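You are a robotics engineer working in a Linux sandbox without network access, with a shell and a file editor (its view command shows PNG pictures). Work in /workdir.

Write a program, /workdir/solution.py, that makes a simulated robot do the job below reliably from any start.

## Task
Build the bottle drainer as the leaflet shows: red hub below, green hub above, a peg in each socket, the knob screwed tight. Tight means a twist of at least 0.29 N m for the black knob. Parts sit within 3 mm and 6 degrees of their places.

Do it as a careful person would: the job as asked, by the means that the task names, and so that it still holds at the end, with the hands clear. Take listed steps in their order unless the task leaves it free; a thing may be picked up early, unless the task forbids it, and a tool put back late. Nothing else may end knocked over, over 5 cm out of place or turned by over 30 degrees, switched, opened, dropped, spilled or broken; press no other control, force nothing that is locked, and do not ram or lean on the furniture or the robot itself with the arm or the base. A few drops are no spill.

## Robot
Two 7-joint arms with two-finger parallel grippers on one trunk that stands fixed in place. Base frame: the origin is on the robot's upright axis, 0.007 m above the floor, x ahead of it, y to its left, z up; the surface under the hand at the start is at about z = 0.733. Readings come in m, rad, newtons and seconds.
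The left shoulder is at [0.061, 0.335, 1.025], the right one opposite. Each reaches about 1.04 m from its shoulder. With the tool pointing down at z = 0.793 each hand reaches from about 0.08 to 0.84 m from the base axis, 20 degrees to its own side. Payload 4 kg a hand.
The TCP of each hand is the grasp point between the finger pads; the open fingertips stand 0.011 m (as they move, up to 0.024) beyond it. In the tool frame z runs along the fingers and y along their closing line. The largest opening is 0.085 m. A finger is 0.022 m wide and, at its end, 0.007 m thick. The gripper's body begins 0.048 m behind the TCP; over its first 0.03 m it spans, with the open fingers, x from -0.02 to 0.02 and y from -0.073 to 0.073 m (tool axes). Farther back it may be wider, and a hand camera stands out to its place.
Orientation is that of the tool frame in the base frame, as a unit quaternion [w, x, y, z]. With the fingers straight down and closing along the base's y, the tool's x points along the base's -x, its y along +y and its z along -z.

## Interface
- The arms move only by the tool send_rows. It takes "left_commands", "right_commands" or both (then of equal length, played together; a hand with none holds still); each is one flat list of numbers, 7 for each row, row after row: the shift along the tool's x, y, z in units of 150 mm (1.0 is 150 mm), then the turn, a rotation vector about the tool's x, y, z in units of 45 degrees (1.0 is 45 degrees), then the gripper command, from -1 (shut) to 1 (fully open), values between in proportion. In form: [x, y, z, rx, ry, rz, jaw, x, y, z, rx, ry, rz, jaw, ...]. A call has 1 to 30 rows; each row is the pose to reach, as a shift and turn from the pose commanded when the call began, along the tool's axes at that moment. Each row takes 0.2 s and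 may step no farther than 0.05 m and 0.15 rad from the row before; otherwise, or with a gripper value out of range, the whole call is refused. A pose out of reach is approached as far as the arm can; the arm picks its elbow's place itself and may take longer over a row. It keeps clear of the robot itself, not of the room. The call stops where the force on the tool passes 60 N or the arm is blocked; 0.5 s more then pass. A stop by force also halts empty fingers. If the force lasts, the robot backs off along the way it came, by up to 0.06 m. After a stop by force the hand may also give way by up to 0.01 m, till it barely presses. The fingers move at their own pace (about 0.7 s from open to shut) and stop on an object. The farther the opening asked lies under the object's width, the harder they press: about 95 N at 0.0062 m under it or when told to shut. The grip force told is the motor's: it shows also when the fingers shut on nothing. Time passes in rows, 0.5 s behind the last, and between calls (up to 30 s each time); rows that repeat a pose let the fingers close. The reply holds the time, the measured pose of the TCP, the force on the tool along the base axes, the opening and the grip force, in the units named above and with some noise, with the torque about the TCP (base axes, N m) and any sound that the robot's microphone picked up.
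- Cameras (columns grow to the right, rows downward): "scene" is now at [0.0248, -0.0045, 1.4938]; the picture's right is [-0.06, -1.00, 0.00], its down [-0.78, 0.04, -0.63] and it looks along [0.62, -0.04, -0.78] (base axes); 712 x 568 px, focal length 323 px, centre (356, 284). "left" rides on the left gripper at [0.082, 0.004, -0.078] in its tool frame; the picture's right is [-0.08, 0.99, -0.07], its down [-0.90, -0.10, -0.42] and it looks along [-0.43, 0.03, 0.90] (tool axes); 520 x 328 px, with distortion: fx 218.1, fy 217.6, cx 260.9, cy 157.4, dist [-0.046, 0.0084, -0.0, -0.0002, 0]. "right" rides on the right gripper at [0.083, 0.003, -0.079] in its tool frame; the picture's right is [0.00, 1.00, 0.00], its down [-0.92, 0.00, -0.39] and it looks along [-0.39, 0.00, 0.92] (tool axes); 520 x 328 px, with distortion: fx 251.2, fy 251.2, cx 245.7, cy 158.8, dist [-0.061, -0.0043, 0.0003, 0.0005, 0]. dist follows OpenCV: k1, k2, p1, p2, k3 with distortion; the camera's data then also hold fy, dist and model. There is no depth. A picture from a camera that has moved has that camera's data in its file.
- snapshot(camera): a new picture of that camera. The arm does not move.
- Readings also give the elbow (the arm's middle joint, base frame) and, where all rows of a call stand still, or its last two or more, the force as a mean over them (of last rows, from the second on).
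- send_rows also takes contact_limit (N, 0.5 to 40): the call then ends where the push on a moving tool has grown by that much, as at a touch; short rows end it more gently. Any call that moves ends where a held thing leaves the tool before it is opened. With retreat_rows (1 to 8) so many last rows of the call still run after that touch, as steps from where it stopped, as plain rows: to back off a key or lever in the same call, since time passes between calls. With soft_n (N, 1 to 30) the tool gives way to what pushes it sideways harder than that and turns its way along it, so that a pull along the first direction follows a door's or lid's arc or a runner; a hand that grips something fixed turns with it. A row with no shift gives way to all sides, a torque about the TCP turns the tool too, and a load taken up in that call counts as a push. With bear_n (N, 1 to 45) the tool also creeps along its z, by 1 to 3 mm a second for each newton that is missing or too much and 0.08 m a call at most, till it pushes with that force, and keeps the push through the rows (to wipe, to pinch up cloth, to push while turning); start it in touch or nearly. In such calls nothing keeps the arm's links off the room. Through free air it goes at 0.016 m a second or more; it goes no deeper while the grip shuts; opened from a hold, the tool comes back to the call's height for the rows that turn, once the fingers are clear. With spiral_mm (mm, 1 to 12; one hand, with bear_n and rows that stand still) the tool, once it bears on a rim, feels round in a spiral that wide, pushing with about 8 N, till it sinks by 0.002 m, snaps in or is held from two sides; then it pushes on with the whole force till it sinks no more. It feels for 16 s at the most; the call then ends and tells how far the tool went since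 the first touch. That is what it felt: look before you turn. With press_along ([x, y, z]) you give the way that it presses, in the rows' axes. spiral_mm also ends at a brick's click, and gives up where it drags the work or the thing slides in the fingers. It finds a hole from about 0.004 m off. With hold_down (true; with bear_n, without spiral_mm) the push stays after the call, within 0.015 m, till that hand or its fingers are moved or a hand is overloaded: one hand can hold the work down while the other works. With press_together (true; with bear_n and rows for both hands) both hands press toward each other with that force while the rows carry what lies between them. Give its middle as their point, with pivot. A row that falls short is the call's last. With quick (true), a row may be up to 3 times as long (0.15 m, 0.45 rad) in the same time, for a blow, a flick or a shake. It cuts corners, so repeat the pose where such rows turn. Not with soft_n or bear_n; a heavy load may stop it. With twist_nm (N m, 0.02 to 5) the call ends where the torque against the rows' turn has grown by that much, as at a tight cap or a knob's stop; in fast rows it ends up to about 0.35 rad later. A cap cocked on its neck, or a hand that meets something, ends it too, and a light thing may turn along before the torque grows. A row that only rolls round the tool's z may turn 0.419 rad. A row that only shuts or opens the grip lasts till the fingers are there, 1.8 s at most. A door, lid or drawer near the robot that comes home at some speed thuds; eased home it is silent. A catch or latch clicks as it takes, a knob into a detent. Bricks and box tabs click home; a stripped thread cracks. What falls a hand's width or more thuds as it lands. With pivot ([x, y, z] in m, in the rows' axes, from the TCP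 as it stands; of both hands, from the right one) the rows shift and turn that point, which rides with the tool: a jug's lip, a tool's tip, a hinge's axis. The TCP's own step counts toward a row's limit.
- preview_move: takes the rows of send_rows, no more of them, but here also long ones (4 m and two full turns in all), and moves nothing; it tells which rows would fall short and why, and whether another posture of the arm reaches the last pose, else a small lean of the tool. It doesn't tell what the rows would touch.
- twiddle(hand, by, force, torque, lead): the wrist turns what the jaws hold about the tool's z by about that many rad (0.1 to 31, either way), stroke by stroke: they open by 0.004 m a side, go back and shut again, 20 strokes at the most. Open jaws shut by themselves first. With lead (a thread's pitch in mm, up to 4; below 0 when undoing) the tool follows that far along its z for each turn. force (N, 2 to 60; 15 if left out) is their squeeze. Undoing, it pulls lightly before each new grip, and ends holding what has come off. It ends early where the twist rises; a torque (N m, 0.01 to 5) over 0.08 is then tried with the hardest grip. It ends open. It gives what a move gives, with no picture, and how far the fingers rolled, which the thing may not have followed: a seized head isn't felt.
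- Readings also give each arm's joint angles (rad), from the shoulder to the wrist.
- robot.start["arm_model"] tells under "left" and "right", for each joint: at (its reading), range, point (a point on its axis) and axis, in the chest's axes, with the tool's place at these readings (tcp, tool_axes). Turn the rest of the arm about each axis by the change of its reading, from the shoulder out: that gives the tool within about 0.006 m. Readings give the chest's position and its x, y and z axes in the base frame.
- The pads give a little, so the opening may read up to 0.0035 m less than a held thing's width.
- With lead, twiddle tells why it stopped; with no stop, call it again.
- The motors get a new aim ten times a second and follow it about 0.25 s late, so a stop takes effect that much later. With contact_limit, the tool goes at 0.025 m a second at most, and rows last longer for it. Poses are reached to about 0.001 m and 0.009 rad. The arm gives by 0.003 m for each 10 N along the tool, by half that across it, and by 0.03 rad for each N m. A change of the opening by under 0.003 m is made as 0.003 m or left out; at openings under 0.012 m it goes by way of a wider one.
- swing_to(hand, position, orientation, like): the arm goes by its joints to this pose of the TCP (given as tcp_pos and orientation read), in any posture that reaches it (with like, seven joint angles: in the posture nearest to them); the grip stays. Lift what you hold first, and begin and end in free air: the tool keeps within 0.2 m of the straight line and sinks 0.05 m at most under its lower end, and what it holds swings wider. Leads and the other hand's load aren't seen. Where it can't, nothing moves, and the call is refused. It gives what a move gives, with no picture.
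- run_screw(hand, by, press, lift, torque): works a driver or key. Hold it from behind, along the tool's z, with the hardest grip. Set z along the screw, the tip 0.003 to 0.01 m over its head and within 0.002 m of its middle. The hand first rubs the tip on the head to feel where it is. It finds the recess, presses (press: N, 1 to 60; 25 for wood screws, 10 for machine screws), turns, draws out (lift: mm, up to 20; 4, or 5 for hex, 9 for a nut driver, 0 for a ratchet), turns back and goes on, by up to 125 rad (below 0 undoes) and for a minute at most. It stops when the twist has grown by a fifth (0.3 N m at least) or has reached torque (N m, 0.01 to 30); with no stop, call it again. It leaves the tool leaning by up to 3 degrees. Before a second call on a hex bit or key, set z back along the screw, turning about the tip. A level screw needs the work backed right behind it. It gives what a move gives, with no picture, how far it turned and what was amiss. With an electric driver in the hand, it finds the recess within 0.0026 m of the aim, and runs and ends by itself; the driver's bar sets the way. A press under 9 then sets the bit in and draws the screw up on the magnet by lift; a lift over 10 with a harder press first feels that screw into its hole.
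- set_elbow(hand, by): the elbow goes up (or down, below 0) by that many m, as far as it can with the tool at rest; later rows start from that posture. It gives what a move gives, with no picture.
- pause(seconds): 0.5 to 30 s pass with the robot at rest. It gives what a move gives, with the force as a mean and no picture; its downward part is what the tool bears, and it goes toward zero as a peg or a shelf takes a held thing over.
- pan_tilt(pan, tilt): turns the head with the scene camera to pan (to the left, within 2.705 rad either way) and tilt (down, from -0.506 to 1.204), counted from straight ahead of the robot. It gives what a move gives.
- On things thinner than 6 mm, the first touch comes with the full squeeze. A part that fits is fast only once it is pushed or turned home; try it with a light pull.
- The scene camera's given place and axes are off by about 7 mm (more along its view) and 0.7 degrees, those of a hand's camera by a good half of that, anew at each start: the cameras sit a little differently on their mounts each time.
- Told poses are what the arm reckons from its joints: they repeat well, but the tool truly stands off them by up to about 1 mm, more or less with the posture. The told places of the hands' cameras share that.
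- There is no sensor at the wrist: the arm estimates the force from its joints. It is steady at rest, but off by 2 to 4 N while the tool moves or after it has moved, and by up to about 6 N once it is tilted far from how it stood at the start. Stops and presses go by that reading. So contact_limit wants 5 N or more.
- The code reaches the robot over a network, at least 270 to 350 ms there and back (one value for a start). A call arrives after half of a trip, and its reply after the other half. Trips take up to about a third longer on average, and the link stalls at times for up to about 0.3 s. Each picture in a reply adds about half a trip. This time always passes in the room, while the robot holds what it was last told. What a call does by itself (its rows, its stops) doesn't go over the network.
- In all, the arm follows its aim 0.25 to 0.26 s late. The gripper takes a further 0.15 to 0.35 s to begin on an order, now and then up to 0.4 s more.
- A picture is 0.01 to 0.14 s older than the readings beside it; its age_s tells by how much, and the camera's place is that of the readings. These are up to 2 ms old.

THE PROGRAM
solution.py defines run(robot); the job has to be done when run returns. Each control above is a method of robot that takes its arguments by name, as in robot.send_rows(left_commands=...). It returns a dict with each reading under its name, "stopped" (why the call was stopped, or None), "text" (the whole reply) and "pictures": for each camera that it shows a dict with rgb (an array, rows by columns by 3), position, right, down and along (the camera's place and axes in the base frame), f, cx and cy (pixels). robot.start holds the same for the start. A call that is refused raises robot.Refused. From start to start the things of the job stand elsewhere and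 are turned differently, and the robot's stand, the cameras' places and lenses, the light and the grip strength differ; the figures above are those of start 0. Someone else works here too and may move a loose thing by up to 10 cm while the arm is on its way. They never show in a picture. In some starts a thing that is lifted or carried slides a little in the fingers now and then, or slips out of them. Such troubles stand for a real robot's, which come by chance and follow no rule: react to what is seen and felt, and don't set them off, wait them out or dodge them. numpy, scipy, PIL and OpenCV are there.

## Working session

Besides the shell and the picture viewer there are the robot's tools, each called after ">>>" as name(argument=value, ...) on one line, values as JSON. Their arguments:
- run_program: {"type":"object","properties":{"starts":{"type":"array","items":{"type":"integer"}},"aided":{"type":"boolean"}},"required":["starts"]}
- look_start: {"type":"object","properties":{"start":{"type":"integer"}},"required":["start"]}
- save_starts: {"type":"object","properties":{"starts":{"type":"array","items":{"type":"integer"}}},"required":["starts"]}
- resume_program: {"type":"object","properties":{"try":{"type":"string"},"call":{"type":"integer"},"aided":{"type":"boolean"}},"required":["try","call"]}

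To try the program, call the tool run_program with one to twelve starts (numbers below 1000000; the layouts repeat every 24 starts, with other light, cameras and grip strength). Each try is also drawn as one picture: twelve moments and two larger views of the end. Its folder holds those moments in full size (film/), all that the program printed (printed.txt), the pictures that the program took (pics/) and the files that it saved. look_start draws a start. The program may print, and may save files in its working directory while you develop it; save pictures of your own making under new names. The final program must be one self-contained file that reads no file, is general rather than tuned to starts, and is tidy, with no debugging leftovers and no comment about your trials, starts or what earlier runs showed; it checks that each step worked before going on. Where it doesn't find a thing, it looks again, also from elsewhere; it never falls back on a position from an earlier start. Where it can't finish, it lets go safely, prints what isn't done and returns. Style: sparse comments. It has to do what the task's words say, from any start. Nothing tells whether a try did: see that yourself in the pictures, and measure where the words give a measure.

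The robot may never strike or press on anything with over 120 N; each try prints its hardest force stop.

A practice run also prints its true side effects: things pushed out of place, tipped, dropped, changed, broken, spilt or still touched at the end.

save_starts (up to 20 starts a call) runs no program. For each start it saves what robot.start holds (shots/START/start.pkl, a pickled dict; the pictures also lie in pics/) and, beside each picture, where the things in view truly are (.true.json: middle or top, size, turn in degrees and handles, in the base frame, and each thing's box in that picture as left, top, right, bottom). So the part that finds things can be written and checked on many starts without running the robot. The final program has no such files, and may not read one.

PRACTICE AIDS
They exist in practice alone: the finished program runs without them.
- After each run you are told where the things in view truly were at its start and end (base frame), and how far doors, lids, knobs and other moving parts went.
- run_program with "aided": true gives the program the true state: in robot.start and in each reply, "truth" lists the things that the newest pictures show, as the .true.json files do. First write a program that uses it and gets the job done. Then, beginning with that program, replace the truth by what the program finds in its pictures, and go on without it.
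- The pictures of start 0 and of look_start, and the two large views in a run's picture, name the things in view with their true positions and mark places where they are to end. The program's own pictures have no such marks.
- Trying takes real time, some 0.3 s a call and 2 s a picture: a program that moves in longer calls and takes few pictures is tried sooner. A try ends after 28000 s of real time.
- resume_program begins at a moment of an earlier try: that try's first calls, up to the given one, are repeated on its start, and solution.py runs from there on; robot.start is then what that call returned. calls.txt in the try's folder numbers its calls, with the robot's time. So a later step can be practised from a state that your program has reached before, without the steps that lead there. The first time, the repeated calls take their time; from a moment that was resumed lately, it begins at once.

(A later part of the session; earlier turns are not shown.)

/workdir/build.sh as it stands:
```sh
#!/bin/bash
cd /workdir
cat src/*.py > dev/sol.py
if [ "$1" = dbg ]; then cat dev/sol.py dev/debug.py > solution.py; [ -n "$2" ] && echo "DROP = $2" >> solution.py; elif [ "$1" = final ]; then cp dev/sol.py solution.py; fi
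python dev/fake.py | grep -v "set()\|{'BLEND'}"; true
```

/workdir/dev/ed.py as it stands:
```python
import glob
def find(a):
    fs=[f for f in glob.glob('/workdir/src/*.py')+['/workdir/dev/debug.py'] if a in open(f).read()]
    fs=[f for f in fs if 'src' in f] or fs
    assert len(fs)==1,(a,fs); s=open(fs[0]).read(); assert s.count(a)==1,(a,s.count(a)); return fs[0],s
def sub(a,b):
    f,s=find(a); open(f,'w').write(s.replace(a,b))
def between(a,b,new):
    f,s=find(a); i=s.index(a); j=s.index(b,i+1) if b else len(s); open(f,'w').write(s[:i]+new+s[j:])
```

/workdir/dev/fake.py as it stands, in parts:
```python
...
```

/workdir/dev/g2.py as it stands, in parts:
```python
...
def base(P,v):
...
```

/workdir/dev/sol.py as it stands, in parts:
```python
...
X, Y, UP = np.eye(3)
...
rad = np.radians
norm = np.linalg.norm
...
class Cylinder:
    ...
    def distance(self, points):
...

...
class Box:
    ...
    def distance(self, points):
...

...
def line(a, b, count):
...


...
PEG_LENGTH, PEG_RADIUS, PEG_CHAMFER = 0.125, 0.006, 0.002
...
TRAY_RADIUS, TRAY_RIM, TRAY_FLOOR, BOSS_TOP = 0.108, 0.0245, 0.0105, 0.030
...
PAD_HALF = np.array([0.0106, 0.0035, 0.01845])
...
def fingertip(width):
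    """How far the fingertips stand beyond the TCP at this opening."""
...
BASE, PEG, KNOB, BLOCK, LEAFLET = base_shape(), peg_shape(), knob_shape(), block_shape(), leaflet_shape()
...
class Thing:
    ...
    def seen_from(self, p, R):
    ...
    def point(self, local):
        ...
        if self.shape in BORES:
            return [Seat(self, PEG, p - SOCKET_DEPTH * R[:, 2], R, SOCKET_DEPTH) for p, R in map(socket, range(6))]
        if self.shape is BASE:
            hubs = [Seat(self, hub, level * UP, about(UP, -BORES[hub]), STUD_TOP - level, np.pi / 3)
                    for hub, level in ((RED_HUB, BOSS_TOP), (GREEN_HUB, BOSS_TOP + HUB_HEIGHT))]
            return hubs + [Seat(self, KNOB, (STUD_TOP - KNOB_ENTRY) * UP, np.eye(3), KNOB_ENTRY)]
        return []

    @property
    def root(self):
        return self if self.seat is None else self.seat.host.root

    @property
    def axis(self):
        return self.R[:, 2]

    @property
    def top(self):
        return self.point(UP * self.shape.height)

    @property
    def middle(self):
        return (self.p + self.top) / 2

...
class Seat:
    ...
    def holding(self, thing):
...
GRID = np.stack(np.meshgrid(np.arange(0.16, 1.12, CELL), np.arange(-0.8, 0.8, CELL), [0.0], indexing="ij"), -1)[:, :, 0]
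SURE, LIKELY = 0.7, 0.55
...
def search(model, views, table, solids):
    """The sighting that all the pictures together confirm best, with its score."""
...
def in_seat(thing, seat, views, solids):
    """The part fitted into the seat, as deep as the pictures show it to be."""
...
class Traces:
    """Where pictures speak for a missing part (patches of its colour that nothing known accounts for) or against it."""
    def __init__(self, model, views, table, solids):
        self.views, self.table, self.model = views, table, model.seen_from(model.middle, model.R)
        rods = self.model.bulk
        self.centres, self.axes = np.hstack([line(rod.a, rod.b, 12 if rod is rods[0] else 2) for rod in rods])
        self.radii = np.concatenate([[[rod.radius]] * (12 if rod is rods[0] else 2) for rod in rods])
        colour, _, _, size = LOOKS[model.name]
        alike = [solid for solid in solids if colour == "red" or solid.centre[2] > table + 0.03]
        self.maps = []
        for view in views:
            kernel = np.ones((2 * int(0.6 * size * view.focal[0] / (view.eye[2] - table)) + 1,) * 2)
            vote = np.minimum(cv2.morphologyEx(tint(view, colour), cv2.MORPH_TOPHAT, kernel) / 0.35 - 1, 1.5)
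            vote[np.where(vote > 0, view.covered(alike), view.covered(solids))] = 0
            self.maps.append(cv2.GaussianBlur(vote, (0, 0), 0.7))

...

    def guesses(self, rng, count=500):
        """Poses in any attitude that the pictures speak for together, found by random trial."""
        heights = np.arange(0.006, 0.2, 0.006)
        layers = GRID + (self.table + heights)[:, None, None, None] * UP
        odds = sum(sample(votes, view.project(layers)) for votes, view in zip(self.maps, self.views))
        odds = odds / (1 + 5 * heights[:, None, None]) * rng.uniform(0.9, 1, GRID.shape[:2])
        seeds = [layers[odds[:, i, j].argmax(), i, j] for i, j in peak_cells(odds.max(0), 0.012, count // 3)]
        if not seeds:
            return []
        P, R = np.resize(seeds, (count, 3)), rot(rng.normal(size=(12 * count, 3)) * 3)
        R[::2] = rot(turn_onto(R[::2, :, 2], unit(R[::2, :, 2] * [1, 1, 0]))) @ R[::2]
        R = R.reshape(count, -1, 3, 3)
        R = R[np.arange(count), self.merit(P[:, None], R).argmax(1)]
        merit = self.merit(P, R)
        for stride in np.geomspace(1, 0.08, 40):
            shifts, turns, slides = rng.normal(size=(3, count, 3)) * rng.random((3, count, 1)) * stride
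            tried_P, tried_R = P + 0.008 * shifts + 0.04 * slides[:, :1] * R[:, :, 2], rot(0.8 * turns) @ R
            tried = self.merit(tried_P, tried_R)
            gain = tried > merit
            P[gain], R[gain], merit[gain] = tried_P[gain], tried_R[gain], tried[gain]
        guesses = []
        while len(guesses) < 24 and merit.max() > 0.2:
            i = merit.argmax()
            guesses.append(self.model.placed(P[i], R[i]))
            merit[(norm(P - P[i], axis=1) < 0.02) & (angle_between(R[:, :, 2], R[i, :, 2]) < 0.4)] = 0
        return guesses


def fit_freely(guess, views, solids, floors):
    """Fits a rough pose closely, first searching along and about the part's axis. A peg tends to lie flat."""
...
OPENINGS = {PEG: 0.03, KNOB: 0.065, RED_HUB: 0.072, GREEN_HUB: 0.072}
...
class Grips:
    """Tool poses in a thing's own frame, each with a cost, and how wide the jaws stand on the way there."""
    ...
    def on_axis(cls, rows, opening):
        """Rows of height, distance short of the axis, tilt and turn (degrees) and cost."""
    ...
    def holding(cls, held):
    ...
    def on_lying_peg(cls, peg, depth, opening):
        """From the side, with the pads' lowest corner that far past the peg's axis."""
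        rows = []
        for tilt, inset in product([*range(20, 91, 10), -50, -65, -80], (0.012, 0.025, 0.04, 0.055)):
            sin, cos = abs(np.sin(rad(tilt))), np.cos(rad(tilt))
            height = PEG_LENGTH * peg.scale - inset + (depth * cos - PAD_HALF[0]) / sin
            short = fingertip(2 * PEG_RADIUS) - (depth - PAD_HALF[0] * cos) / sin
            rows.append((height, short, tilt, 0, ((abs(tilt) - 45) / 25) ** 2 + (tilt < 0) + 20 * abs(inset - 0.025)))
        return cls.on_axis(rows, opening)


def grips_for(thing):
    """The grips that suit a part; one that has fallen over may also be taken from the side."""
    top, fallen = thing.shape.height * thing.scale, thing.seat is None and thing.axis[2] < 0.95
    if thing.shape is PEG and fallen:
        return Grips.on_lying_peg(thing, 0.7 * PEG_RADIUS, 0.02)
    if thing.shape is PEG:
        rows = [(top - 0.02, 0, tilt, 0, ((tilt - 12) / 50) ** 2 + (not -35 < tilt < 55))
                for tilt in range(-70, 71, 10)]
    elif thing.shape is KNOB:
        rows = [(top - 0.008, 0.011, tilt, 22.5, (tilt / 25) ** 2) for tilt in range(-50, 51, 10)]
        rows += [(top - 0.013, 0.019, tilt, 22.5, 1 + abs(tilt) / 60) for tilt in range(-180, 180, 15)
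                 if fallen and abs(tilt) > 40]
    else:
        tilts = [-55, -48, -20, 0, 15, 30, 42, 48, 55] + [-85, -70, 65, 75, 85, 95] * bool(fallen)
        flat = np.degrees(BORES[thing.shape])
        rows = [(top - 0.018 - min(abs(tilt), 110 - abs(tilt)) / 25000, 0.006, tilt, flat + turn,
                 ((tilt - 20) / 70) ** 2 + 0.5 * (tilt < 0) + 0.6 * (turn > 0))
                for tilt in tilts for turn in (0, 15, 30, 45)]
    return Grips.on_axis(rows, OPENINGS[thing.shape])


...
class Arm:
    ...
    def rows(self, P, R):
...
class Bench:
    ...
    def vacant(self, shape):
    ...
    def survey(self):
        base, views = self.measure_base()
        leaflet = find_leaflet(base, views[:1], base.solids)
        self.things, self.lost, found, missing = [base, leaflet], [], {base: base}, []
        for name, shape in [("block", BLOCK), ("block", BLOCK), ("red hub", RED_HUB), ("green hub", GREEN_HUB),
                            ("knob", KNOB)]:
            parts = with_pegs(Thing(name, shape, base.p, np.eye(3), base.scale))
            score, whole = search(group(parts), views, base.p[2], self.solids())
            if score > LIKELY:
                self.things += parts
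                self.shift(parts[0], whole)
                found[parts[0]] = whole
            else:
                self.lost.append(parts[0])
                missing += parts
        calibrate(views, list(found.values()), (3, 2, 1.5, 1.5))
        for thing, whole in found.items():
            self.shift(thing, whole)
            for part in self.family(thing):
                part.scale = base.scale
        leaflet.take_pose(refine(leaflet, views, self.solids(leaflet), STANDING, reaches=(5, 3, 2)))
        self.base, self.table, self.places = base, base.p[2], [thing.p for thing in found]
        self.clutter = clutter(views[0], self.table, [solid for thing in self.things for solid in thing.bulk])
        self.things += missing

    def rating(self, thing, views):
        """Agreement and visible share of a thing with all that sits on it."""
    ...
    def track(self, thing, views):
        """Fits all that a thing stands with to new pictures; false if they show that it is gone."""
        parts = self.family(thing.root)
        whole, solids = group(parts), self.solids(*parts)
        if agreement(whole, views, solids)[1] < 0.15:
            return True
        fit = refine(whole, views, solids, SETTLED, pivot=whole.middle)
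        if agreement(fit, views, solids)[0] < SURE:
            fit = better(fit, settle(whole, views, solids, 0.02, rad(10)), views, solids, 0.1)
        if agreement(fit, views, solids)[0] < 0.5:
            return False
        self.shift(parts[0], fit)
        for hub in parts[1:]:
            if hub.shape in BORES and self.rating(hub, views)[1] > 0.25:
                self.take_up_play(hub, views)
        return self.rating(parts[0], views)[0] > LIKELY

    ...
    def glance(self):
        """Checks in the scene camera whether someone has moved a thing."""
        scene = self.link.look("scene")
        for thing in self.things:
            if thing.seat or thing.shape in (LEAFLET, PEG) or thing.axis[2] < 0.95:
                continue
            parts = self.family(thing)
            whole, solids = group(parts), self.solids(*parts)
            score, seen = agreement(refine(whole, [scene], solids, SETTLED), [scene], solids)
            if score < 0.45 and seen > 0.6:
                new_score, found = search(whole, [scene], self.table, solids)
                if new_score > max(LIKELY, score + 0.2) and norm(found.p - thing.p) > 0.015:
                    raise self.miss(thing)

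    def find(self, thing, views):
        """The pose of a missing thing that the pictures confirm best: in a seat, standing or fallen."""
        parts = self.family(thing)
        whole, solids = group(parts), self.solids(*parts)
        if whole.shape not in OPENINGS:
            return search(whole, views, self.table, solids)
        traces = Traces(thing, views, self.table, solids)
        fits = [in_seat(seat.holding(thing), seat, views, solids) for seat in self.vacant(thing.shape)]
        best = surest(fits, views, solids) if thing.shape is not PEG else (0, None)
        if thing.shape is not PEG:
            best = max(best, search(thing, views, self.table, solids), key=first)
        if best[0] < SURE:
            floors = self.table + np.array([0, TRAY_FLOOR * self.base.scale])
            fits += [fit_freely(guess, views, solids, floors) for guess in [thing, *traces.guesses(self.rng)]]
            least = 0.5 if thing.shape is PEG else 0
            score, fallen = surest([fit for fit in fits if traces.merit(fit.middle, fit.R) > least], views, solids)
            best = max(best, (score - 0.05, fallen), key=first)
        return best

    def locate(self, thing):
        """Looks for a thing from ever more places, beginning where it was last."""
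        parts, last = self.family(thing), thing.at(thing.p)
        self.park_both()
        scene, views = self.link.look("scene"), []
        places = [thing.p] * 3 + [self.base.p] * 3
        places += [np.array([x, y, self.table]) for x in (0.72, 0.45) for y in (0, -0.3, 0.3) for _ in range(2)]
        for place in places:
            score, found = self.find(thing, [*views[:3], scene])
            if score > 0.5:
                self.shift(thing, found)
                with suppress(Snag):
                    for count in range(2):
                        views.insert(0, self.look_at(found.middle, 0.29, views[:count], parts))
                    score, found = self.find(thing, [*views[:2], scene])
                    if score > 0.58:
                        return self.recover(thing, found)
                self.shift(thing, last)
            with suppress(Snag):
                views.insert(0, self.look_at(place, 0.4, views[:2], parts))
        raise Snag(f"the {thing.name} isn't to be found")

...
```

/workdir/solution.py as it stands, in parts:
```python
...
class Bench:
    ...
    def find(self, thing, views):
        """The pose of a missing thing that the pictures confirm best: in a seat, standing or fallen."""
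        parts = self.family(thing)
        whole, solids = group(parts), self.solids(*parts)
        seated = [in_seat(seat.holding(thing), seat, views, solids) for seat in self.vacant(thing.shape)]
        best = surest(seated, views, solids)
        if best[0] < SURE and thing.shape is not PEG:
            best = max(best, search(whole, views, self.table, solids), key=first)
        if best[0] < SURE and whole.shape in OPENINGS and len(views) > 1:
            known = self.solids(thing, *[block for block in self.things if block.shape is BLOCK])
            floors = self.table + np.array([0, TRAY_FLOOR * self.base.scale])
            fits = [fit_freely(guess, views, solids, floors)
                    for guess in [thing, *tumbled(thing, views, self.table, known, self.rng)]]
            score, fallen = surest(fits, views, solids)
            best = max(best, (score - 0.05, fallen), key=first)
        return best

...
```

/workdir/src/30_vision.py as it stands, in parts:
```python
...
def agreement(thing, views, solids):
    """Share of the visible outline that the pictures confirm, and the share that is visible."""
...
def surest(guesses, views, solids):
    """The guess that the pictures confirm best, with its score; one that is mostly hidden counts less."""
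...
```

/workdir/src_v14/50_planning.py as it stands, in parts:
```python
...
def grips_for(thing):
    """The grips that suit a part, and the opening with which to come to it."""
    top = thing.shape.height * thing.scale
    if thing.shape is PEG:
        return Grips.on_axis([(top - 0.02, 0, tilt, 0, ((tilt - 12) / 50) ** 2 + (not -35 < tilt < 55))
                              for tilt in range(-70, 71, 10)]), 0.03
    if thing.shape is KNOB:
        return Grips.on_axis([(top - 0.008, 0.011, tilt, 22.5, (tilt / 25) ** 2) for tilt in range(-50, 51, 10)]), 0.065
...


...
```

View /workdir/view/a.png

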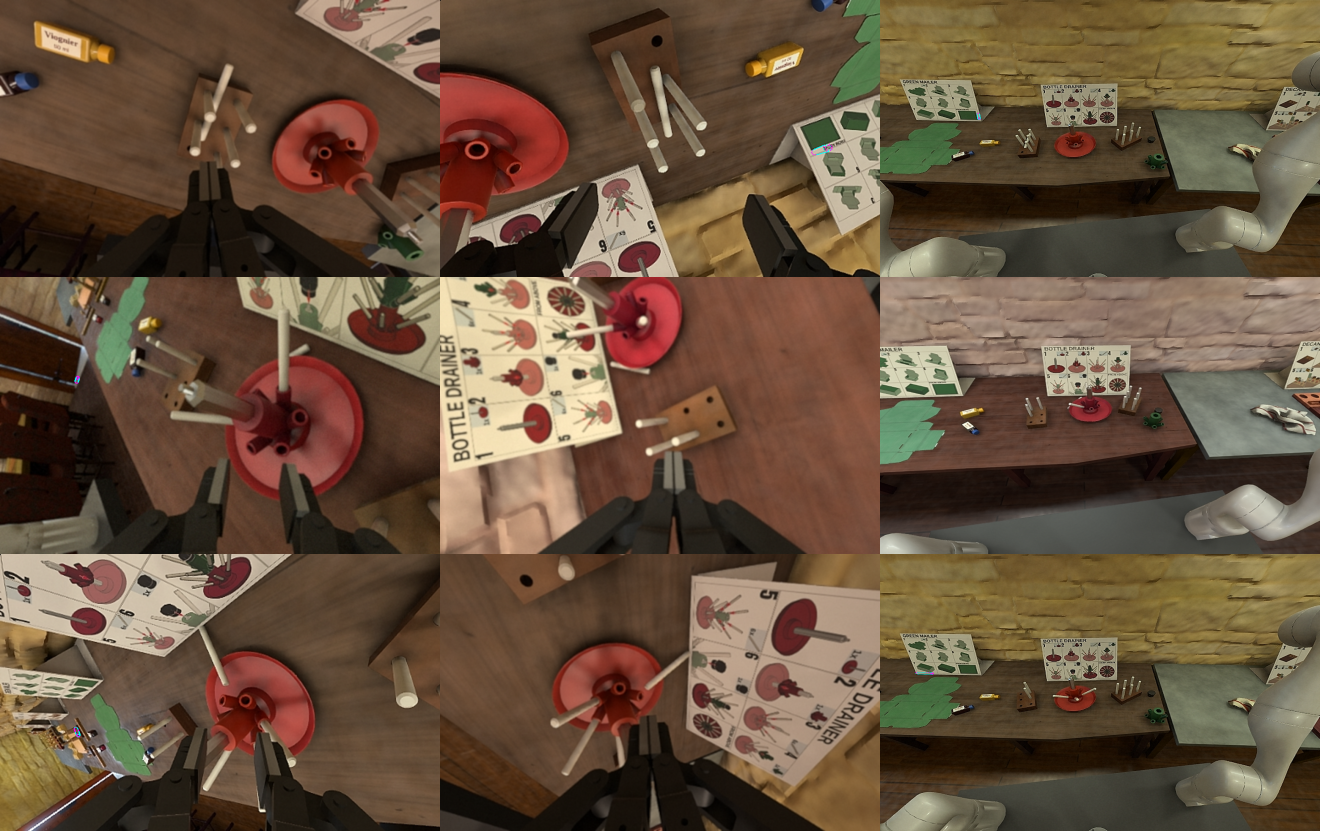

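```bash
cd /workdir/dev && cat > e1.py <<'E'
from ed import *
sub('''        self.views, self.table, self.model = views, table, model.seen_from(model.middle, model.R)
        rods = self.model.bulk
        self.centres, self.axes = np.hstack([line(rod.a, rod.b, 12 if rod is rods[0] else 2) for rod in rods])
        self.radii = np.concatenate([[[rod.radius]] * (12 if rod is rods[0] else 2) for rod in rods])
''','''        self.views, self.table, self.solids, self.model = views, table, solids, model.seen_from(model.middle, model.R)
        rods = [*zip(self.model.bulk, [12] + [2] * 6)]
        self.centres, self.axes = np.hstack([line(rod.a, rod.b, count) for rod, count in rods])
        self.radii = np.array([[rod.radius] for rod, count in rods for _ in range(count)])
''')
sub('''    def guesses(self, rng, count=500):''','''    def score(self, thing):
        """How sure it is that the part lies like this, by its edges and colour; it has to rest on something."""
        centres, merit = thing.middle + self.centres @ thing.R.T, self.merit(thing.middle, thing.R)
        gaps = np.min([centres[:, 2] - self.table] + [solid.distance(centres) for solid in self.solids], 0)
        if np.min(gaps - self.radii[:, 0]) > 0.008 or merit < (0.8 if thing.shape is PEG else 0):
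            return 0.0
        return surest([thing], self.views, self.solids)[0] + 0.03 * (min(merit, 2.5) - 1)

    def guesses(self, rng, count=500):''')
sub('''        odds = odds / (1 + 5 * heights[:, None, None]) * rng.uniform(0.9, 1, GRID.shape[:2])
''','''        odds = odds / (1 + 5 * heights[:, None, None]) * rng.uniform(0.9, 1, GRID.shape[:2])
        odds[heights > 0.05] *= np.min([norm((GRID - solid.centre)[..., :2], axis=2) for solid in self.solids], 0) < 0.08
''')
between('''        if whole.shape not in OPENINGS:''','''    def locate''','''        seated = [in_seat(seat.holding(thing), seat, views, solids) for seat in self.vacant(thing.shape)]
        found = [(0.0, None)]
        if thing.shape is not PEG:
            found += [surest(seated, views, solids), search(whole, views, self.table, solids)]
        if max(found, key=first)[0] < SURE and whole.shape in OPENINGS and len(views) > 1:
            traces, floors = Traces(thing, views, self.table, solids), self.base.point(np.outer([0, TRAY_FLOOR], UP))
            fallen = [fit_freely(guess, views, solids, floors[:, 2]) for guess in [thing, *traces.guesses(self.rng)]]
            found += [(traces.score(fit) + 0.05 * (fit in seated), fit) for fit in seated + fallen]
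        return max(found, key=first)

''')
sub('''                    if score > 0.58:''','''                    if score > LIKELY:''')
sub('''    @property
    def axis(self):
        return self.R[:, 2]
''','''    @property
    def axis(self):
        return self.R[:, 2]

    @property
    def fallen(self):
        return self.seat is None and bool(self.axis[2] < 0.95)
''')
sub('''    top, fallen = thing.shape.height * thing.scale, thing.seat is None and thing.axis[2] < 0.95
    if thing.shape is PEG and fallen:
        return Grips.on_lying_peg(thing, 0.7 * PEG_RADIUS, 0.02)''','''    top = thing.shape.height * thing.scale
    if thing.shape is PEG and thing.fallen:
        return Grips.on_lying_peg(thing, 0.75 * PEG_RADIUS, 0.02)''')
sub('if fallen and abs(tilt) > 40','if thing.fallen and abs(tilt) > 40')
sub('* bool(fallen)','* thing.fallen')
sub('thing.shape in (LEAFLET, PEG) or thing.axis[2] < 0.95','thing.shape in (LEAFLET, PEG) or thing.fallen')
sub('''        if agreement(fit, views, solids)[0] < 0.5:
            return False''','''        if agreement(fit, views, solids)[0] < (0.42 if whole.fallen else 0.5):
            return False''')
sub('return self.rating(parts[0], views)[0] > LIKELY','return whole.fallen or self.rating(parts[0], views)[0] > LIKELY')
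between('''        for tilt, inset in product([*range(20, 91''','''        return cls.on_axis(rows, opening)''','''        for tilt, inset, less in product([*range(20, 91, 10), -50, -70], (0.012, 0.025, 0.05), (0, 0.0015)):
            sin, cos = abs(np.sin(rad(tilt))), np.cos(rad(tilt))
            height = PEG_LENGTH * peg.scale - inset + ((depth - less) * cos - PAD_HALF[0]) / sin
            short = fingertip(2 * PEG_RADIUS) - (depth - less - PAD_HALF[0] * cos) / sin
            cost = ((abs(tilt) - 45) / 25) ** 2 + (tilt < 0) + 20 * abs(inset - 0.025) + 3 * (less > 0)
            rows.append((height, short, tilt, 0, cost))
''')
E
python e1.py; ../build.sh; time OMP_NUM_THREADS=1 python t5.py 0 2 3 4 6 10 11 13 15 16 17 20 21 23 26 28 29 30 31 34 35 36 39 41; python t4.py
```

```text
 0 108 peg    0.71 2    0.77 3    0.74 3    0.65 3    | 0.81 1    24s
 2 108 peg    0.67!     0.72!     0.70!     0.70!     20s
 3 108 peg    0.85 3    0.83 2    0.79 2    0.78 1    | 0.81 1    23s
 4 108 peg    0.35?103a 0.70!49a  0.68!49a  0.63!50a  | 0.75!48a  25s
 6 108 knob   0.39?50a  0.35?56a  0.43?193a 0.42?251a | 0.36?238a 33s
10 108 knob   0.77 2    0.76 1    0.75 0    0.77 0    | 0.73 0    31s
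11 109 peg    0.79 2    0.76 2    0.75 1    0.77 1    | 0.80 2    23s
13 109 peg    0.88 3    0.80 3    0.77 3    0.85 2    | 0.84 2    22s
15 109 peg    0.75 3    0.75 3    0.67 5    0.68 2    | 0.80 2    23s
16 109 green  0.23      0.21      0.30      0.20      33s
17 110 red hu 0.44 8    0.31 4a   0.55 0    0.36?555a | 0.52 1    56s
20 110 peg    0.67!662a 0.64!479a 0.69!649a 0.66 3    | 0.70 1    24s
21 110 peg    0.83 2    0.86 1    0.76 1    0.75 2    | 0.80 1    24s
23 110 peg    0.85 1    0.79 1    0.74 1    0.77 1    | 0.84 1    23s
26 110 knob   0.64 2a   0.58 2a   0.66 6a   0.66 1a   | 0.59 2a   28s
28 111 red hu 0.67 1    0.69 1    0.72 0    0.74 0    | 0.72 0    23s
29 111 peg    0.68!504a 0.69 2    0.71 1    0.64!498a | 0.71 1    23s
30 111 peg    0.75 11   0.79 2    0.81 2    0.75 1    | 0.83 1    21s
31 111 peg    0.71!13a  0.76 2    0.72 2    0.73 2    | 0.78 1    24s
34 111 peg    0.78 1    0.76 1    0.77 1    0.79 1    | 0.75 1    25s
35 111 peg    0.70!665a 0.69 2    0.71 2    0.75 2    | 0.74 0    25s
36 111 peg    0.87 3    0.78!887a 0.80 2    0.87 1    | 0.86 1    22s
39 112 red hu 0.26      0.28      0.20      0.20      44s
41 113 red hu 0.67 1    0.40?741a 0.67 1    0.27?17a  | 0.33?741a 55s
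0 start108 peg [0.77 0.41 0.75] leaf x -5.0 -20.0 y 106.0 base [-145.   32.] grip [0, 0, 0, 0, 1] drag [0, 0, 1, 1, 1]
4 start108 peg [0.74 0.37 0.75] leaf x -71.0 -34.0 y 80.0 base [-146.   31.] grip [0, 0, 1, 1, 1] drag [0, 0, 1, 1, 1]
20 start110 peg [ 0.75 -0.01  0.75] leaf x -119.0 -20.0 y 66.0 base [-132.  -10.] grip [0, 0, 1, 0, 1] drag [0, 0, 1, 1, 1]
22 start110 peg [ 0.76 -0.    0.75] leaf x -112.0 -10.0 y 70.0 base [-133.  -10.] grip [0, 0, 1, 0, 1] drag [0, 0, 1, 1, 1]
29 start111 peg [0.66 0.29 0.78] leaf x -225.0 -100.0 y 276.0 base [-180.   29.] grip [0, 0, 0, 1, 1] drag [1, 1, 1, 1, 1]
41 start113 red hub [0.5  0.05 0.78] leaf x -298.0 -301.0 y -38.0 base [-168.   -4.] grip [0, 0, 0, 0, 1] drag 
real	5m59.879s
user	10m49.670s
sys	0m35.483s
```

```bash
cd /workdir && ls && wc -l src/* && cat build.sh && cat src/80_job.py
```

```text
build.sh
dbg.sh
dev
ev.sh
explore0.pkl
mk.py
pics
runs
shots
solution.py
src
src_v14
start0
view
   151 src/10_geometry.py
   247 src/20_parts.py
   277 src/30_vision.py
   263 src/40_search.py
   288 src/50_planning.py
   131 src/60_arms.py
   264 src/70_bench.py
   433 src/80_job.py
  2054 total
#!/bin/bash
cd /workdir
cat src/*.py > dev/sol.py
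if [ "$1" = dbg ]; then cat dev/sol.py dev/debug.py > solution.py; [ -n "$2" ] && echo "DROP = $2" >> solution.py; elif [ "$1" = final ]; then cp dev/sol.py solution.py; fi
python dev/fake.py | grep -v "set()\|{'BLEND'}"; true
# ---------------------------------------------------------------- the job

REST_DEPTH, REGRIP, TIGHT = 0.03, 0.06, 0.48
ASIDES = 0.001 * np.array([(0, 0), (0, 0), (3, 0), (-3, 0), (0, 2.5), (0, -2.5), (6, 0), (-6, 0)])


class Job(Bench):
    def __init__(self, robot):
        super().__init__(robot)
        self.screwed = False

    def source(self, thing, pose, grips):
        return Station(pose, thing.seat, grips, self.room(thing), self.shoulders, thing.shape.period)

    def goal(self, thing, seat, grips):
        room = self.room(thing) if thing.root is self.base or thing.seat is None else self.room()
        return Station(seat.holding(thing), seat, grips, room, self.shoulders, seat.period)

    def table_rests(self, thing):
        """Free places on the table, between where things have stood, at which to put a part down."""
        places = np.array([(a + b) / 2 for a, b in combinations_with_replacement(self.places, 2)])
        gaps = self.room(thing).gaps(places, np.eye(3), np.array([[0, 0, 0.03, 0.055]]))[1:].min(0)
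        order = np.argsort(norm(places[:, :2] - [0.5, 0], axis=1) - 3 * gaps)
        free = [places[i] for i in order if gaps[i] > 0.005][:3]
        headings = about(UP, rad(np.arange(0, 360, 45)))
        if thing.shape is PEG:
            leans = [R @ about(Y, rad(lean)) for lean in (90, 60, 30) for R in headings]
            return [Seat(TABLE, PEG, p + PEG_RADIUS * UP - R[:, 2] * [0.06, 0.06, 0], R, REST_DEPTH)
                    for R, p in product(leans, free)]
        rests = [Seat(TABLE, thing.shape, p, np.eye(3), REST_DEPTH) for p in free]
        if thing.shape is KNOB:
            on_flat = headings @ about(Y, np.pi / 2) @ about(UP, KNOB.period / 2)
            rise = KNOB_RADIUS * np.cos(KNOB.period / 2) * thing.scale * UP
            rests += [Seat(TABLE, KNOB, p + rise - 0.02 * R[:, 2], R, REST_DEPTH, KNOB.period)
                      for p, R in product(free, on_flat)]
        return rests

    def rests(self, thing):
        holes = [seat for seat in self.vacant(thing.shape) if seat.host.shape is BLOCK]
        return holes if thing.shape is PEG else self.table_rests(thing)

    def pick(self, things, seats):
        """Takes one of the parts in a grip that suits a seat, the hardest to serve first.

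        If no grip does, it takes it in one that suits a rest from which another grip will.
        Gives the arm and the seat or rest, or None.
        """
        part, grips = things[0], grips_for(things[0])
        sources = {self.source(thing, thing, grips): thing for thing in things}
        if part.shape is PEG and part.seat is None:
            sources[self.source(part, part.flipped(), grips)] = part
        goals, rests = [self.goal(part, seat, grips) for seat in seats], None
        for layer in range(3):
            choices = [transfers(sources, [goal], grips) for goal in goals]
            hardest = max(choices, key=lambda options: options[0][0] if options else 0, default=[])
            options = hardest[:12] * (layer == 0 and len(things) > 1) + sorted(sum(choices, []), key=first)[:25]
            for _, arm, grip, source, taken, goal, left in options:
                if self.approach(arm, sources[source], source, source.poses(grip, taken), goal.poses(grip, left)):
                    sources[source].take_pose(source.thing)
                    self.grasp(arm, sources[source], *source.poses(grip, taken)[1:])
                    return arm, goal.seat
            rests = rests or [self.goal(part, seat, grips) for seat in self.rests(part)]
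            goals = [rest for rest in rests if rest not in goals and transfers([rest], goals, grips)]
        return None

    def approach(self, arm, thing, source, taking, leaving):
        """Goes to stand off from the part, provided that the whole way on to its seat is open."""
        (before, at, lifted), (_, home, above) = taking, leaving
        self.park(self.other(arm))
        arm.set_jaws(source.opening)
        posture = Posture(arm.shoulder, *lifted)
        spheres = np.vstack([arm.spheres, thing_spheres(source.thing.seen_from(*at))])
        carry = Route(self.room(thing), spheres, arm.shoulder, (posture.swing, posture.spin), lifted, above, self.rng)
        return carry.clear and self.travel(arm, before, [at, lifted, *thin([*zip(*carry.poses(0.04, 0.14))], 12), home])

    def grasp(self, arm, thing, grip, lifted):
        expected, in_hand, lift = thing.middle, thing.seen_from(*grip), lifted[0] - grip[0]
        views = [self.link.look(arm.hand)]
        self.verify(thing, views)
        if norm(thing.middle - expected) > 0.006:
            raise Snag(f"the {thing.name} has shifted")
        R = thing.R @ in_hand.R.T
        p = thing.p - R @ in_hand.p
        arm.straight(p - (STAND_OFF - 0.01) * R[:, 2], R, exact=True)
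        arm.straight(p, R, 0.01, exact=True, contact_limit=8)
        if norm(arm.pose[0] - p) > 0.004 or not self.track(thing, views + [self.link.look(arm.hand)]):
            arm.back_off()
            raise self.miss(thing.root)
        arm.set_jaws(0.0)
        self.things.remove(thing)
        thing.take_pose(squeezed(thing.seen_from(*arm.pose)))
        arm.held, thing.seat, thing.fitted = thing, None, False
        arm.straight(arm.aim[0] + lift, step=0.012)
        if self.hold_in_doubt(arm, self.link.look(arm.hand)):
            self.settle_doubt(arm, unit(lift))

    def hold_in_doubt(self, arm, view):
        """Refits the part in the fingers; true if it has slid by more than the hand's own camera can vouch for."""
        if arm.held.shape is KNOB:
            return False
        solids, (p, R), is_peg = self.solids(arm.held), view.tool, arm.held.shape is PEG
        fit = slid = refine(arm.held.placed(p, R), [view], solids, GRIPPED, R, p)
        if is_peg or agreement(fit, [view], solids)[0] < 0.65:
            slid = better(fit, fit_in_grip(fit, view.tool, [view], solids, not is_peg), [view], solids, 0.05)
        arm.held.take_pose((fit if is_peg else slid).seen_from(p, R))
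        return agreement(slid, [view], solids)[0] < 0.45 or norm(slid.p - fit.p) > (0.002 if is_peg else 0.01)

    def settle_doubt(self, arm, way_out):
        """A peg is held out for the other hand's camera to measure; another part has to be taken anew."""
        arm.straight(arm.aim[0] + 0.03 * way_out, step=0.012)
        viewer, side = self.other(arm), np.sign(arm.shoulder[1]) * Y
        held_out = 0.47 * X + 0.14 * side + (self.table + 0.42) * UP, attitude(0 * UP, np.pi)
        if arm.held.shape is not PEG or not self.travel(arm, held_out):
            raise Snag(f"the {arm.held.name} has slid in the fingers")
        views, solids, load = [self.link.look(arm.hand)], self.solids(arm.held), arm.load
        for _ in range(4):
            views.append(self.look_at(load.middle, 0.24, views[1:], [arm.held], viewer, side))
            fits = [fit_in_grip(load, arm.pose, views, solids, may_shift) for may_shift in (False, True)]
            score, fit = surest([load, *fits], views, solids)
            if score > 0.65 and len(views) > 2:
                break
        arm.held.take_pose(fit.seen_from(*arm.pose))
        self.park(viewer)

    def bring(self, arm, seats):
        """Brings the held part over the first of the seats that its grip allows, and gives that seat."""
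        self.park(self.other(arm))
        for seat in seats:
            station = self.goal(arm.held, seat, Grips.holding(arm.held))
            cost = station.cost[arm][0] + 0.08 * np.abs(station.spin[arm][0] - sum(arm.wrist))
            for spin in np.argsort(cost):
                _, home, above = station.poses(0, spin)
                if cost[spin] < BLOCKED and self.travel(arm, above, [home]):
                    return seat
        raise Snag(f"the {arm.held.name} can't be brought to its place in this grip")

    def line_up(self, arm, seat, height, aside=(0, 0)):
        """The tool pose that has the held part in line with the seat, that high over its end.

        aside puts it a little off: along the pads (or, with a keyed part, round its axis) and across them.
        """
        goal, load, (along, across) = seat.holding(arm.held), arm.load, aside
        turn = rot(turn_onto(load.axis, goal.axis))
        if seat.period:
            twist = wrap(rotvec(goal.R @ (turn @ load.R).T) @ goal.axis, seat.period)
            turn, along = about(goal.axis, twist + along / SOCKET_RING) @ turn, 0
        R = turn @ arm.pose[1]
        offset = height * seat.way_out + along * np.cross(R[:, 1], seat.way_out) + across * R[:, 1]
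        return goal.p + offset - R @ arm.held.p, R

    def insert(self, arm, seat):
        for trial, aside in enumerate(ASIDES):
            view = self.link.look(arm.hand)
            if self.hold_in_doubt(arm, view) or trial == 1 and arm.held.shape is PEG:
                self.settle_doubt(arm, seat.way_out)
                self.bring(arm, [seat])
                view = self.link.look(arm.hand)
            self.verify(seat.host, [view])
            for clearance in (HOVER - 0.005, 0.008):
                pose = self.line_up(arm, seat, seat.depth + clearance, aside)
                arm.straight(*pose, 0.01, exact=True, contact_limit=12)
            if self.push_home(arm, seat, aside):
                return
            clear = max(seat.depth, seat.height(arm.load)) + HOVER
            arm.straight(*self.line_up(arm, seat, clear, aside), 0.015, exact=True)
        raise Snag(f"the {arm.held.name} doesn't go in")

    def start_thread(self, arm, seat):
        """Touches the stud's end with the knob's rim, then feels for where the knob sinks below that."""
        self.verify(self.base, [self.link.look(arm.hand)])
        p, R = self.line_up(arm, seat, seat.depth, (0, 0.008))
        arm.straight(p + (HOVER - 0.005) * UP, R, 0.01, exact=True)
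        if not arm.straight(p - 0.007 * UP, R, 0.01, exact=True, contact_limit=8):
            arm.held.p += (seat.depth - seat.height(arm.load)) * arm.held.axis
            arm.straight(arm.aim[0] + 0.008 * UP)
            arm.straight(*self.line_up(arm, seat, seat.depth + 0.006), exact=True)
            if not self.push_home(arm, seat):
                arm.straight(arm.aim[0], bear_n=8, spiral_mm=5, press_along=(-UP @ arm.aim[1]).tolist())
                arm.aim = arm.pose
            if -0.004 < seat.height(arm.load) < seat.depth / 2:
                return self.shift(self.base, self.base.at([*arm.load.p[:2], self.base.p[2]]))
        arm.straight(arm.aim[0] + (HOVER + 0.01) * UP)
        raise Snag("the knob doesn't go onto the stud")

    def push_home(self, arm, seat, aside=(0, 0)):
        """Lowers the part along the seat till it bears on something; tells whether that is the seat's end."""
        height = seat.height(arm.load)
        for _ in range(8):
            before, aim = height, min(height, 0) - 0.005
            touched = not arm.straight(*self.line_up(arm, seat, aim, aside), 0.01, exact=True, contact_limit=8)
            height = seat.height(arm.load)
            if height < -0.012:
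                break
            if height > before - 0.001 or height < 0.0015 and (touched or height > aim + 0.002):
                return height < min(seat.depth / 2, 0.008)
        return False

    def release(self, arm, seat):
        thing = arm.held
        thing.take_pose(arm.load if seat is self.base.seats[2] else seat.resting(arm.load))
        arm.held, thing.seat = None, None if seat.host is TABLE else seat
        self.things.append(thing)
        arm.set_jaws(OPENINGS[thing.shape])
        arm.back_off()

    def confirm(self, thing, views):
        """Makes sure that a part sits home in its seat, looking from other places if need be."""
        self.track(thing, views)
        for _ in range(3):
            solids = self.solids(thing)
            thing.take_pose(in_seat(thing, thing.seat, views, solids))
            score, seen = agreement(thing, views, solids)
            if score > LIKELY and seen > 0.5 and self.rating(thing.seat.host, views)[1] > 0.4 and self.is_home(thing):
                thing.fitted = True
                return
            views = views + [self.look_at(thing.middle, 0.24, views, [thing, thing.seat.host])]
        raise self.miss(thing)

    def place(self, arm, seats):
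        thing, seat = arm.held, self.bring(arm, seats)
        if seat.host is TABLE:
            self.push_home(arm, seat)
            self.release(arm, seat)
            if thing.shape is PEG:
                self.miss(thing)
        elif thing.shape is KNOB:
            self.start_thread(arm, seat)
            self.screw(arm, seat)
        else:
            self.insert(arm, seat)
            self.release(arm, seat)
            if thing.root is self.base:
                self.confirm(thing, [self.link.look(arm.hand)])

    def free_turn(self, arm, pose, centre, way):
        """How far the hand can go round the knob, clockwise (1) or back (-1)."""
        angles = rad(np.arange(0, 235, 5))
        P, R = circling(pose, centre, way * angles)
        posture = Posture(arm.shoulder, P, R)
        posture.unwind(*arm.wrist)
        strain, gaps = posture.strain(), self.room().gaps(P, R, hand_spheres(REGRIP))
        free = np.all(strain < np.maximum(strain[:, :1] + 0.01, 0.9), 0)
        free &= np.all(gaps > np.minimum(gaps[:, :1] - 0.001, 0.004), 0)
        return angles[np.cumprod(free).sum() - 1]

    def twist(self, arm, centre, step, press):
        """One stroke, bearing down so that the base stays put. Gives the turn made and whether the twist ended it."""
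        before = arm.pose[1]
        angle = min(self.free_turn(arm, arm.aim, centre, 1), 27 * step)
        angles = np.append([0, 0], np.linspace(0, angle, int(np.ceil(angle / step - 0.01)) + 1))
        down = unit(-UP @ before * [0.5, 0.5, 1])  # the arm gives half as much across the tool as along it
        if arm.follow(*circling(arm.aim, centre, angles), bear_n=press, twist_nm=TIGHT, press_along=down.tolist()):
            return angle, False
        made = (0.3 - rotvec(arm.pose[1] @ before.T)[2]) % (2 * np.pi) - 0.3
        return made, "torque" in str(self.link.readings["stopped"])

    def regrip(self, arm, seat, height):
        """Lets go of the knob, turns back by a whole number of its flats and takes it again."""
        p, R = self.line_up(arm, seat, height)
        centre, raised = seat.holding(arm.held).p, (p + 0.008 * UP, R)
        arm.set_jaws(REGRIP)
        arm.straight(*raised)
        arm.aim = arm.pose
        back = (self.free_turn(arm, (p, R), centre, -1) + 0.01) // KNOB.period * KNOB.period
        arm.follow(*circling(raised, centre, np.linspace(0, -back, int(back / 0.14) + 2)))
        for _ in range(2):
            arm.straight(*circling((p, R), centre, -back), exact=True)
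        arm.set_jaws(0.0)

    def screw(self, arm, seat):
        """Screws the knob down till it withstands the twist in a fresh grip, and lets go of it."""
        knob, turned, press = arm.held, 0.0, 32
        travel = (STUD_TOP - KNOB_ENTRY - POST_TOP) * knob.scale
        try:
            for _ in range(60):
                made, stiff = self.twist(arm, seat.holding(knob).p, *((0.06, press) if turned > 25 else (0.14, 12)))
                turned += made
                if seat.height(arm.load) < -travel - 0.005:
                    press = max(0.75 * press, 12)
                elif stiff and made < 0.3 and turned > 20:
                    knob.fitted = True
                if knob.fitted or turned > 65:
                    break
                self.regrip(arm, seat, -min(THREAD_PITCH * turned / (2 * np.pi), travel))
        finally:
            if not arm.has_dropped:
                self.release(arm, seat)
                self.screwed = True

    def study_post(self):
        view = self.look_at(self.base.point(0.16 * UP), 0.17, through=[self.base])
        solids = self.solids(self.base)
        self.base.take_pose(better(self.base, post_yaw(self.base, [view], solids), [view], solids, 0.1))
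        self.verify(self.base, [view])
        self.base.take_pose(refine(self.base, [view], self.solids(self.base), [0, 0, 0, 0, 0, 0.05]))

    def inspect(self):
        """Looks over all the pegs once more."""
        views = []
        for _ in range(3):
            views.append(self.look_at(self.base.middle, 0.32, views, self.family(self.base)))
        self.verify(self.base, views)
        for peg in [thing for thing in self.things if thing.shape is PEG]:
            self.confirm(peg, views)

    def open_seats(self):
        """The seats that the leaflet's next step has to fill."""
        fitted = {thing.seat: thing for thing in self.things if thing.fitted}
        for seat in self.base.seats:
            if seat not in fitted:
                return [] if seat.takes is KNOB and self.screwed else [seat]
            if sockets := [socket for socket in fitted[seat].seats if socket not in fitted]:
                return sockets
        return []

    def carry(self, things, seats):
        """Takes one of the parts to one of the seats, or to a rest on the way; false if there is no way to."""
        if picked := self.pick(things, seats):
            self.place(picked[0], picked[1:])
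        return bool(picked)

    def drag_clear(self, peg):
        """Draws a lying peg lengthwise, under the shut fingertips, to where it can be gripped."""
        grips, touches, options = grips_for(peg), Grips.on_lying_peg(peg, -PEG_RADIUS, 0.0), []
        for pose, distance in product((peg, peg.flipped()), (0.04, 0.07, 0.1)):
            travel = distance * unit(pose.axis * [1, 1, 0])
            touching = Station(pose, None, touches, self.room(peg), self.shoulders, None, travel)
            options += transfers([touching], [self.source(peg, pose.at(pose.p + travel), grips)], grips)
        for _, arm, touch, touching, spin, _, _ in sorted(options, key=first)[:20]:
            before, (p, R), drawn = touching.poses(touch, spin)
            self.park(self.other(arm))
            arm.set_jaws(0.0)
            if self.travel(arm, before, [(p, R), drawn]):
                for height in (0.006, -0.005):
                    arm.straight(p + height * UP, R, 0.01, exact=True, contact_limit=7)
                arm.straight(arm.aim[0] + drawn[0] - p, step=0.005, bear_n=7, press_along=(-UP @ R).tolist())
                arm.straight(arm.aim[0] + 0.012 * UP)
                arm.back_off()
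                self.miss(peg)
                return True
        return False

    def make_way(self, stray):
        """Gives the hand room at a part that has fallen into a tight place."""
        if stray.shape is PEG and abs(stray.axis[2]) < 0.3 and self.drag_clear(stray):
            return True
        above = [peg for peg in self.things
                 if peg.shape is PEG and peg.fitted and norm((peg.middle - stray.middle)[:2]) < 0.1]
        above.sort(key=lambda peg: norm(peg.top - stray.middle))
        return any(self.carry([peg], self.rests(peg)) for peg in above)

    def install(self, seats):
        loose = [thing for thing in self.things if thing.shape is seats[0].takes and not thing.fitted]
        strays = [thing for thing in loose if thing.root.shape is not BLOCK]
        self.glance()
        if seats[0].takes in BORES:
            self.study_post()
        if not self.carry(strays[:1] or loose, seats) and not (strays and self.make_way(strays[0])):
            raise Snag(f"no way found to bring the {loose[0].name} to its place")

    def note_drops(self):
        for arm in self.arms:
            if arm.has_dropped:
                thing = arm.held
                thing.take_pose(thing.at([*arm.load.middle[:2], self.table], np.eye(3)))
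                arm.held = None
                self.things.append(thing)
                self.miss(thing)

    def advance(self):
        """Does what is needed next; true once nothing is left to do."""
        self.note_drops()
        holder = next((arm for arm in self.arms if arm.held), None)
        if self.base is None:
            self.survey()
        elif self.lost:
            self.locate(self.lost[0])
        elif holder:
            self.place(holder, self.rests(holder.held) + self.open_seats() + self.table_rests(holder.held))
        elif seats := self.open_seats():
            self.install(seats)
        else:
            self.inspect()
            return True
        return False

    def build(self):
        snags = []
        for _ in range(70):
            try:
                if self.advance():
                    return
                snags = []
            except Snag as snag:
                snags.append(str(snag))
                if snags.count(str(snag)) == 4:
                    return print(f"Giving up: {snag}.")

    def finish(self):
        """Puts down what is still held, takes the hands away and tells what isn't done."""
        for arm in self.arms:
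            with suppress(Snag):
                if arm.held and not arm.has_dropped:
                    self.place(arm, self.table_rests(arm.held))
        self.note_drops()
        with suppress(Snag):
            self.park_both()
        undone = ["red hub", "green hub", "knob"] + ["peg"] * 12
        for thing in self.things:
            if thing.fitted:
                undone.remove(thing.name)
        print(f"Not in place: {', '.join(undone)}." if undone else "The drainer is built and the knob is tight.")


def circling(pose, centre, angles):
    """The pose turned clockwise about the vertical through centre by each of the angles."""
    turns = about(UP, -angles)
    return centre + turns @ (pose[0] - centre), turns @ pose[1]


def squeezed(held):
    """Where the closing pads put a part, in the tool frame."""
    pinch = held.p - (held.p @ held.axis) * held.axis
    held.nudge(-pinch[1] * Y, turn_onto(held.axis, unit(held.axis * [1, 0, 1])), pinch)
    return held


def run(robot):
    job = Job(robot)
    try:
        job.build()
    finally:
        job.finish()
```

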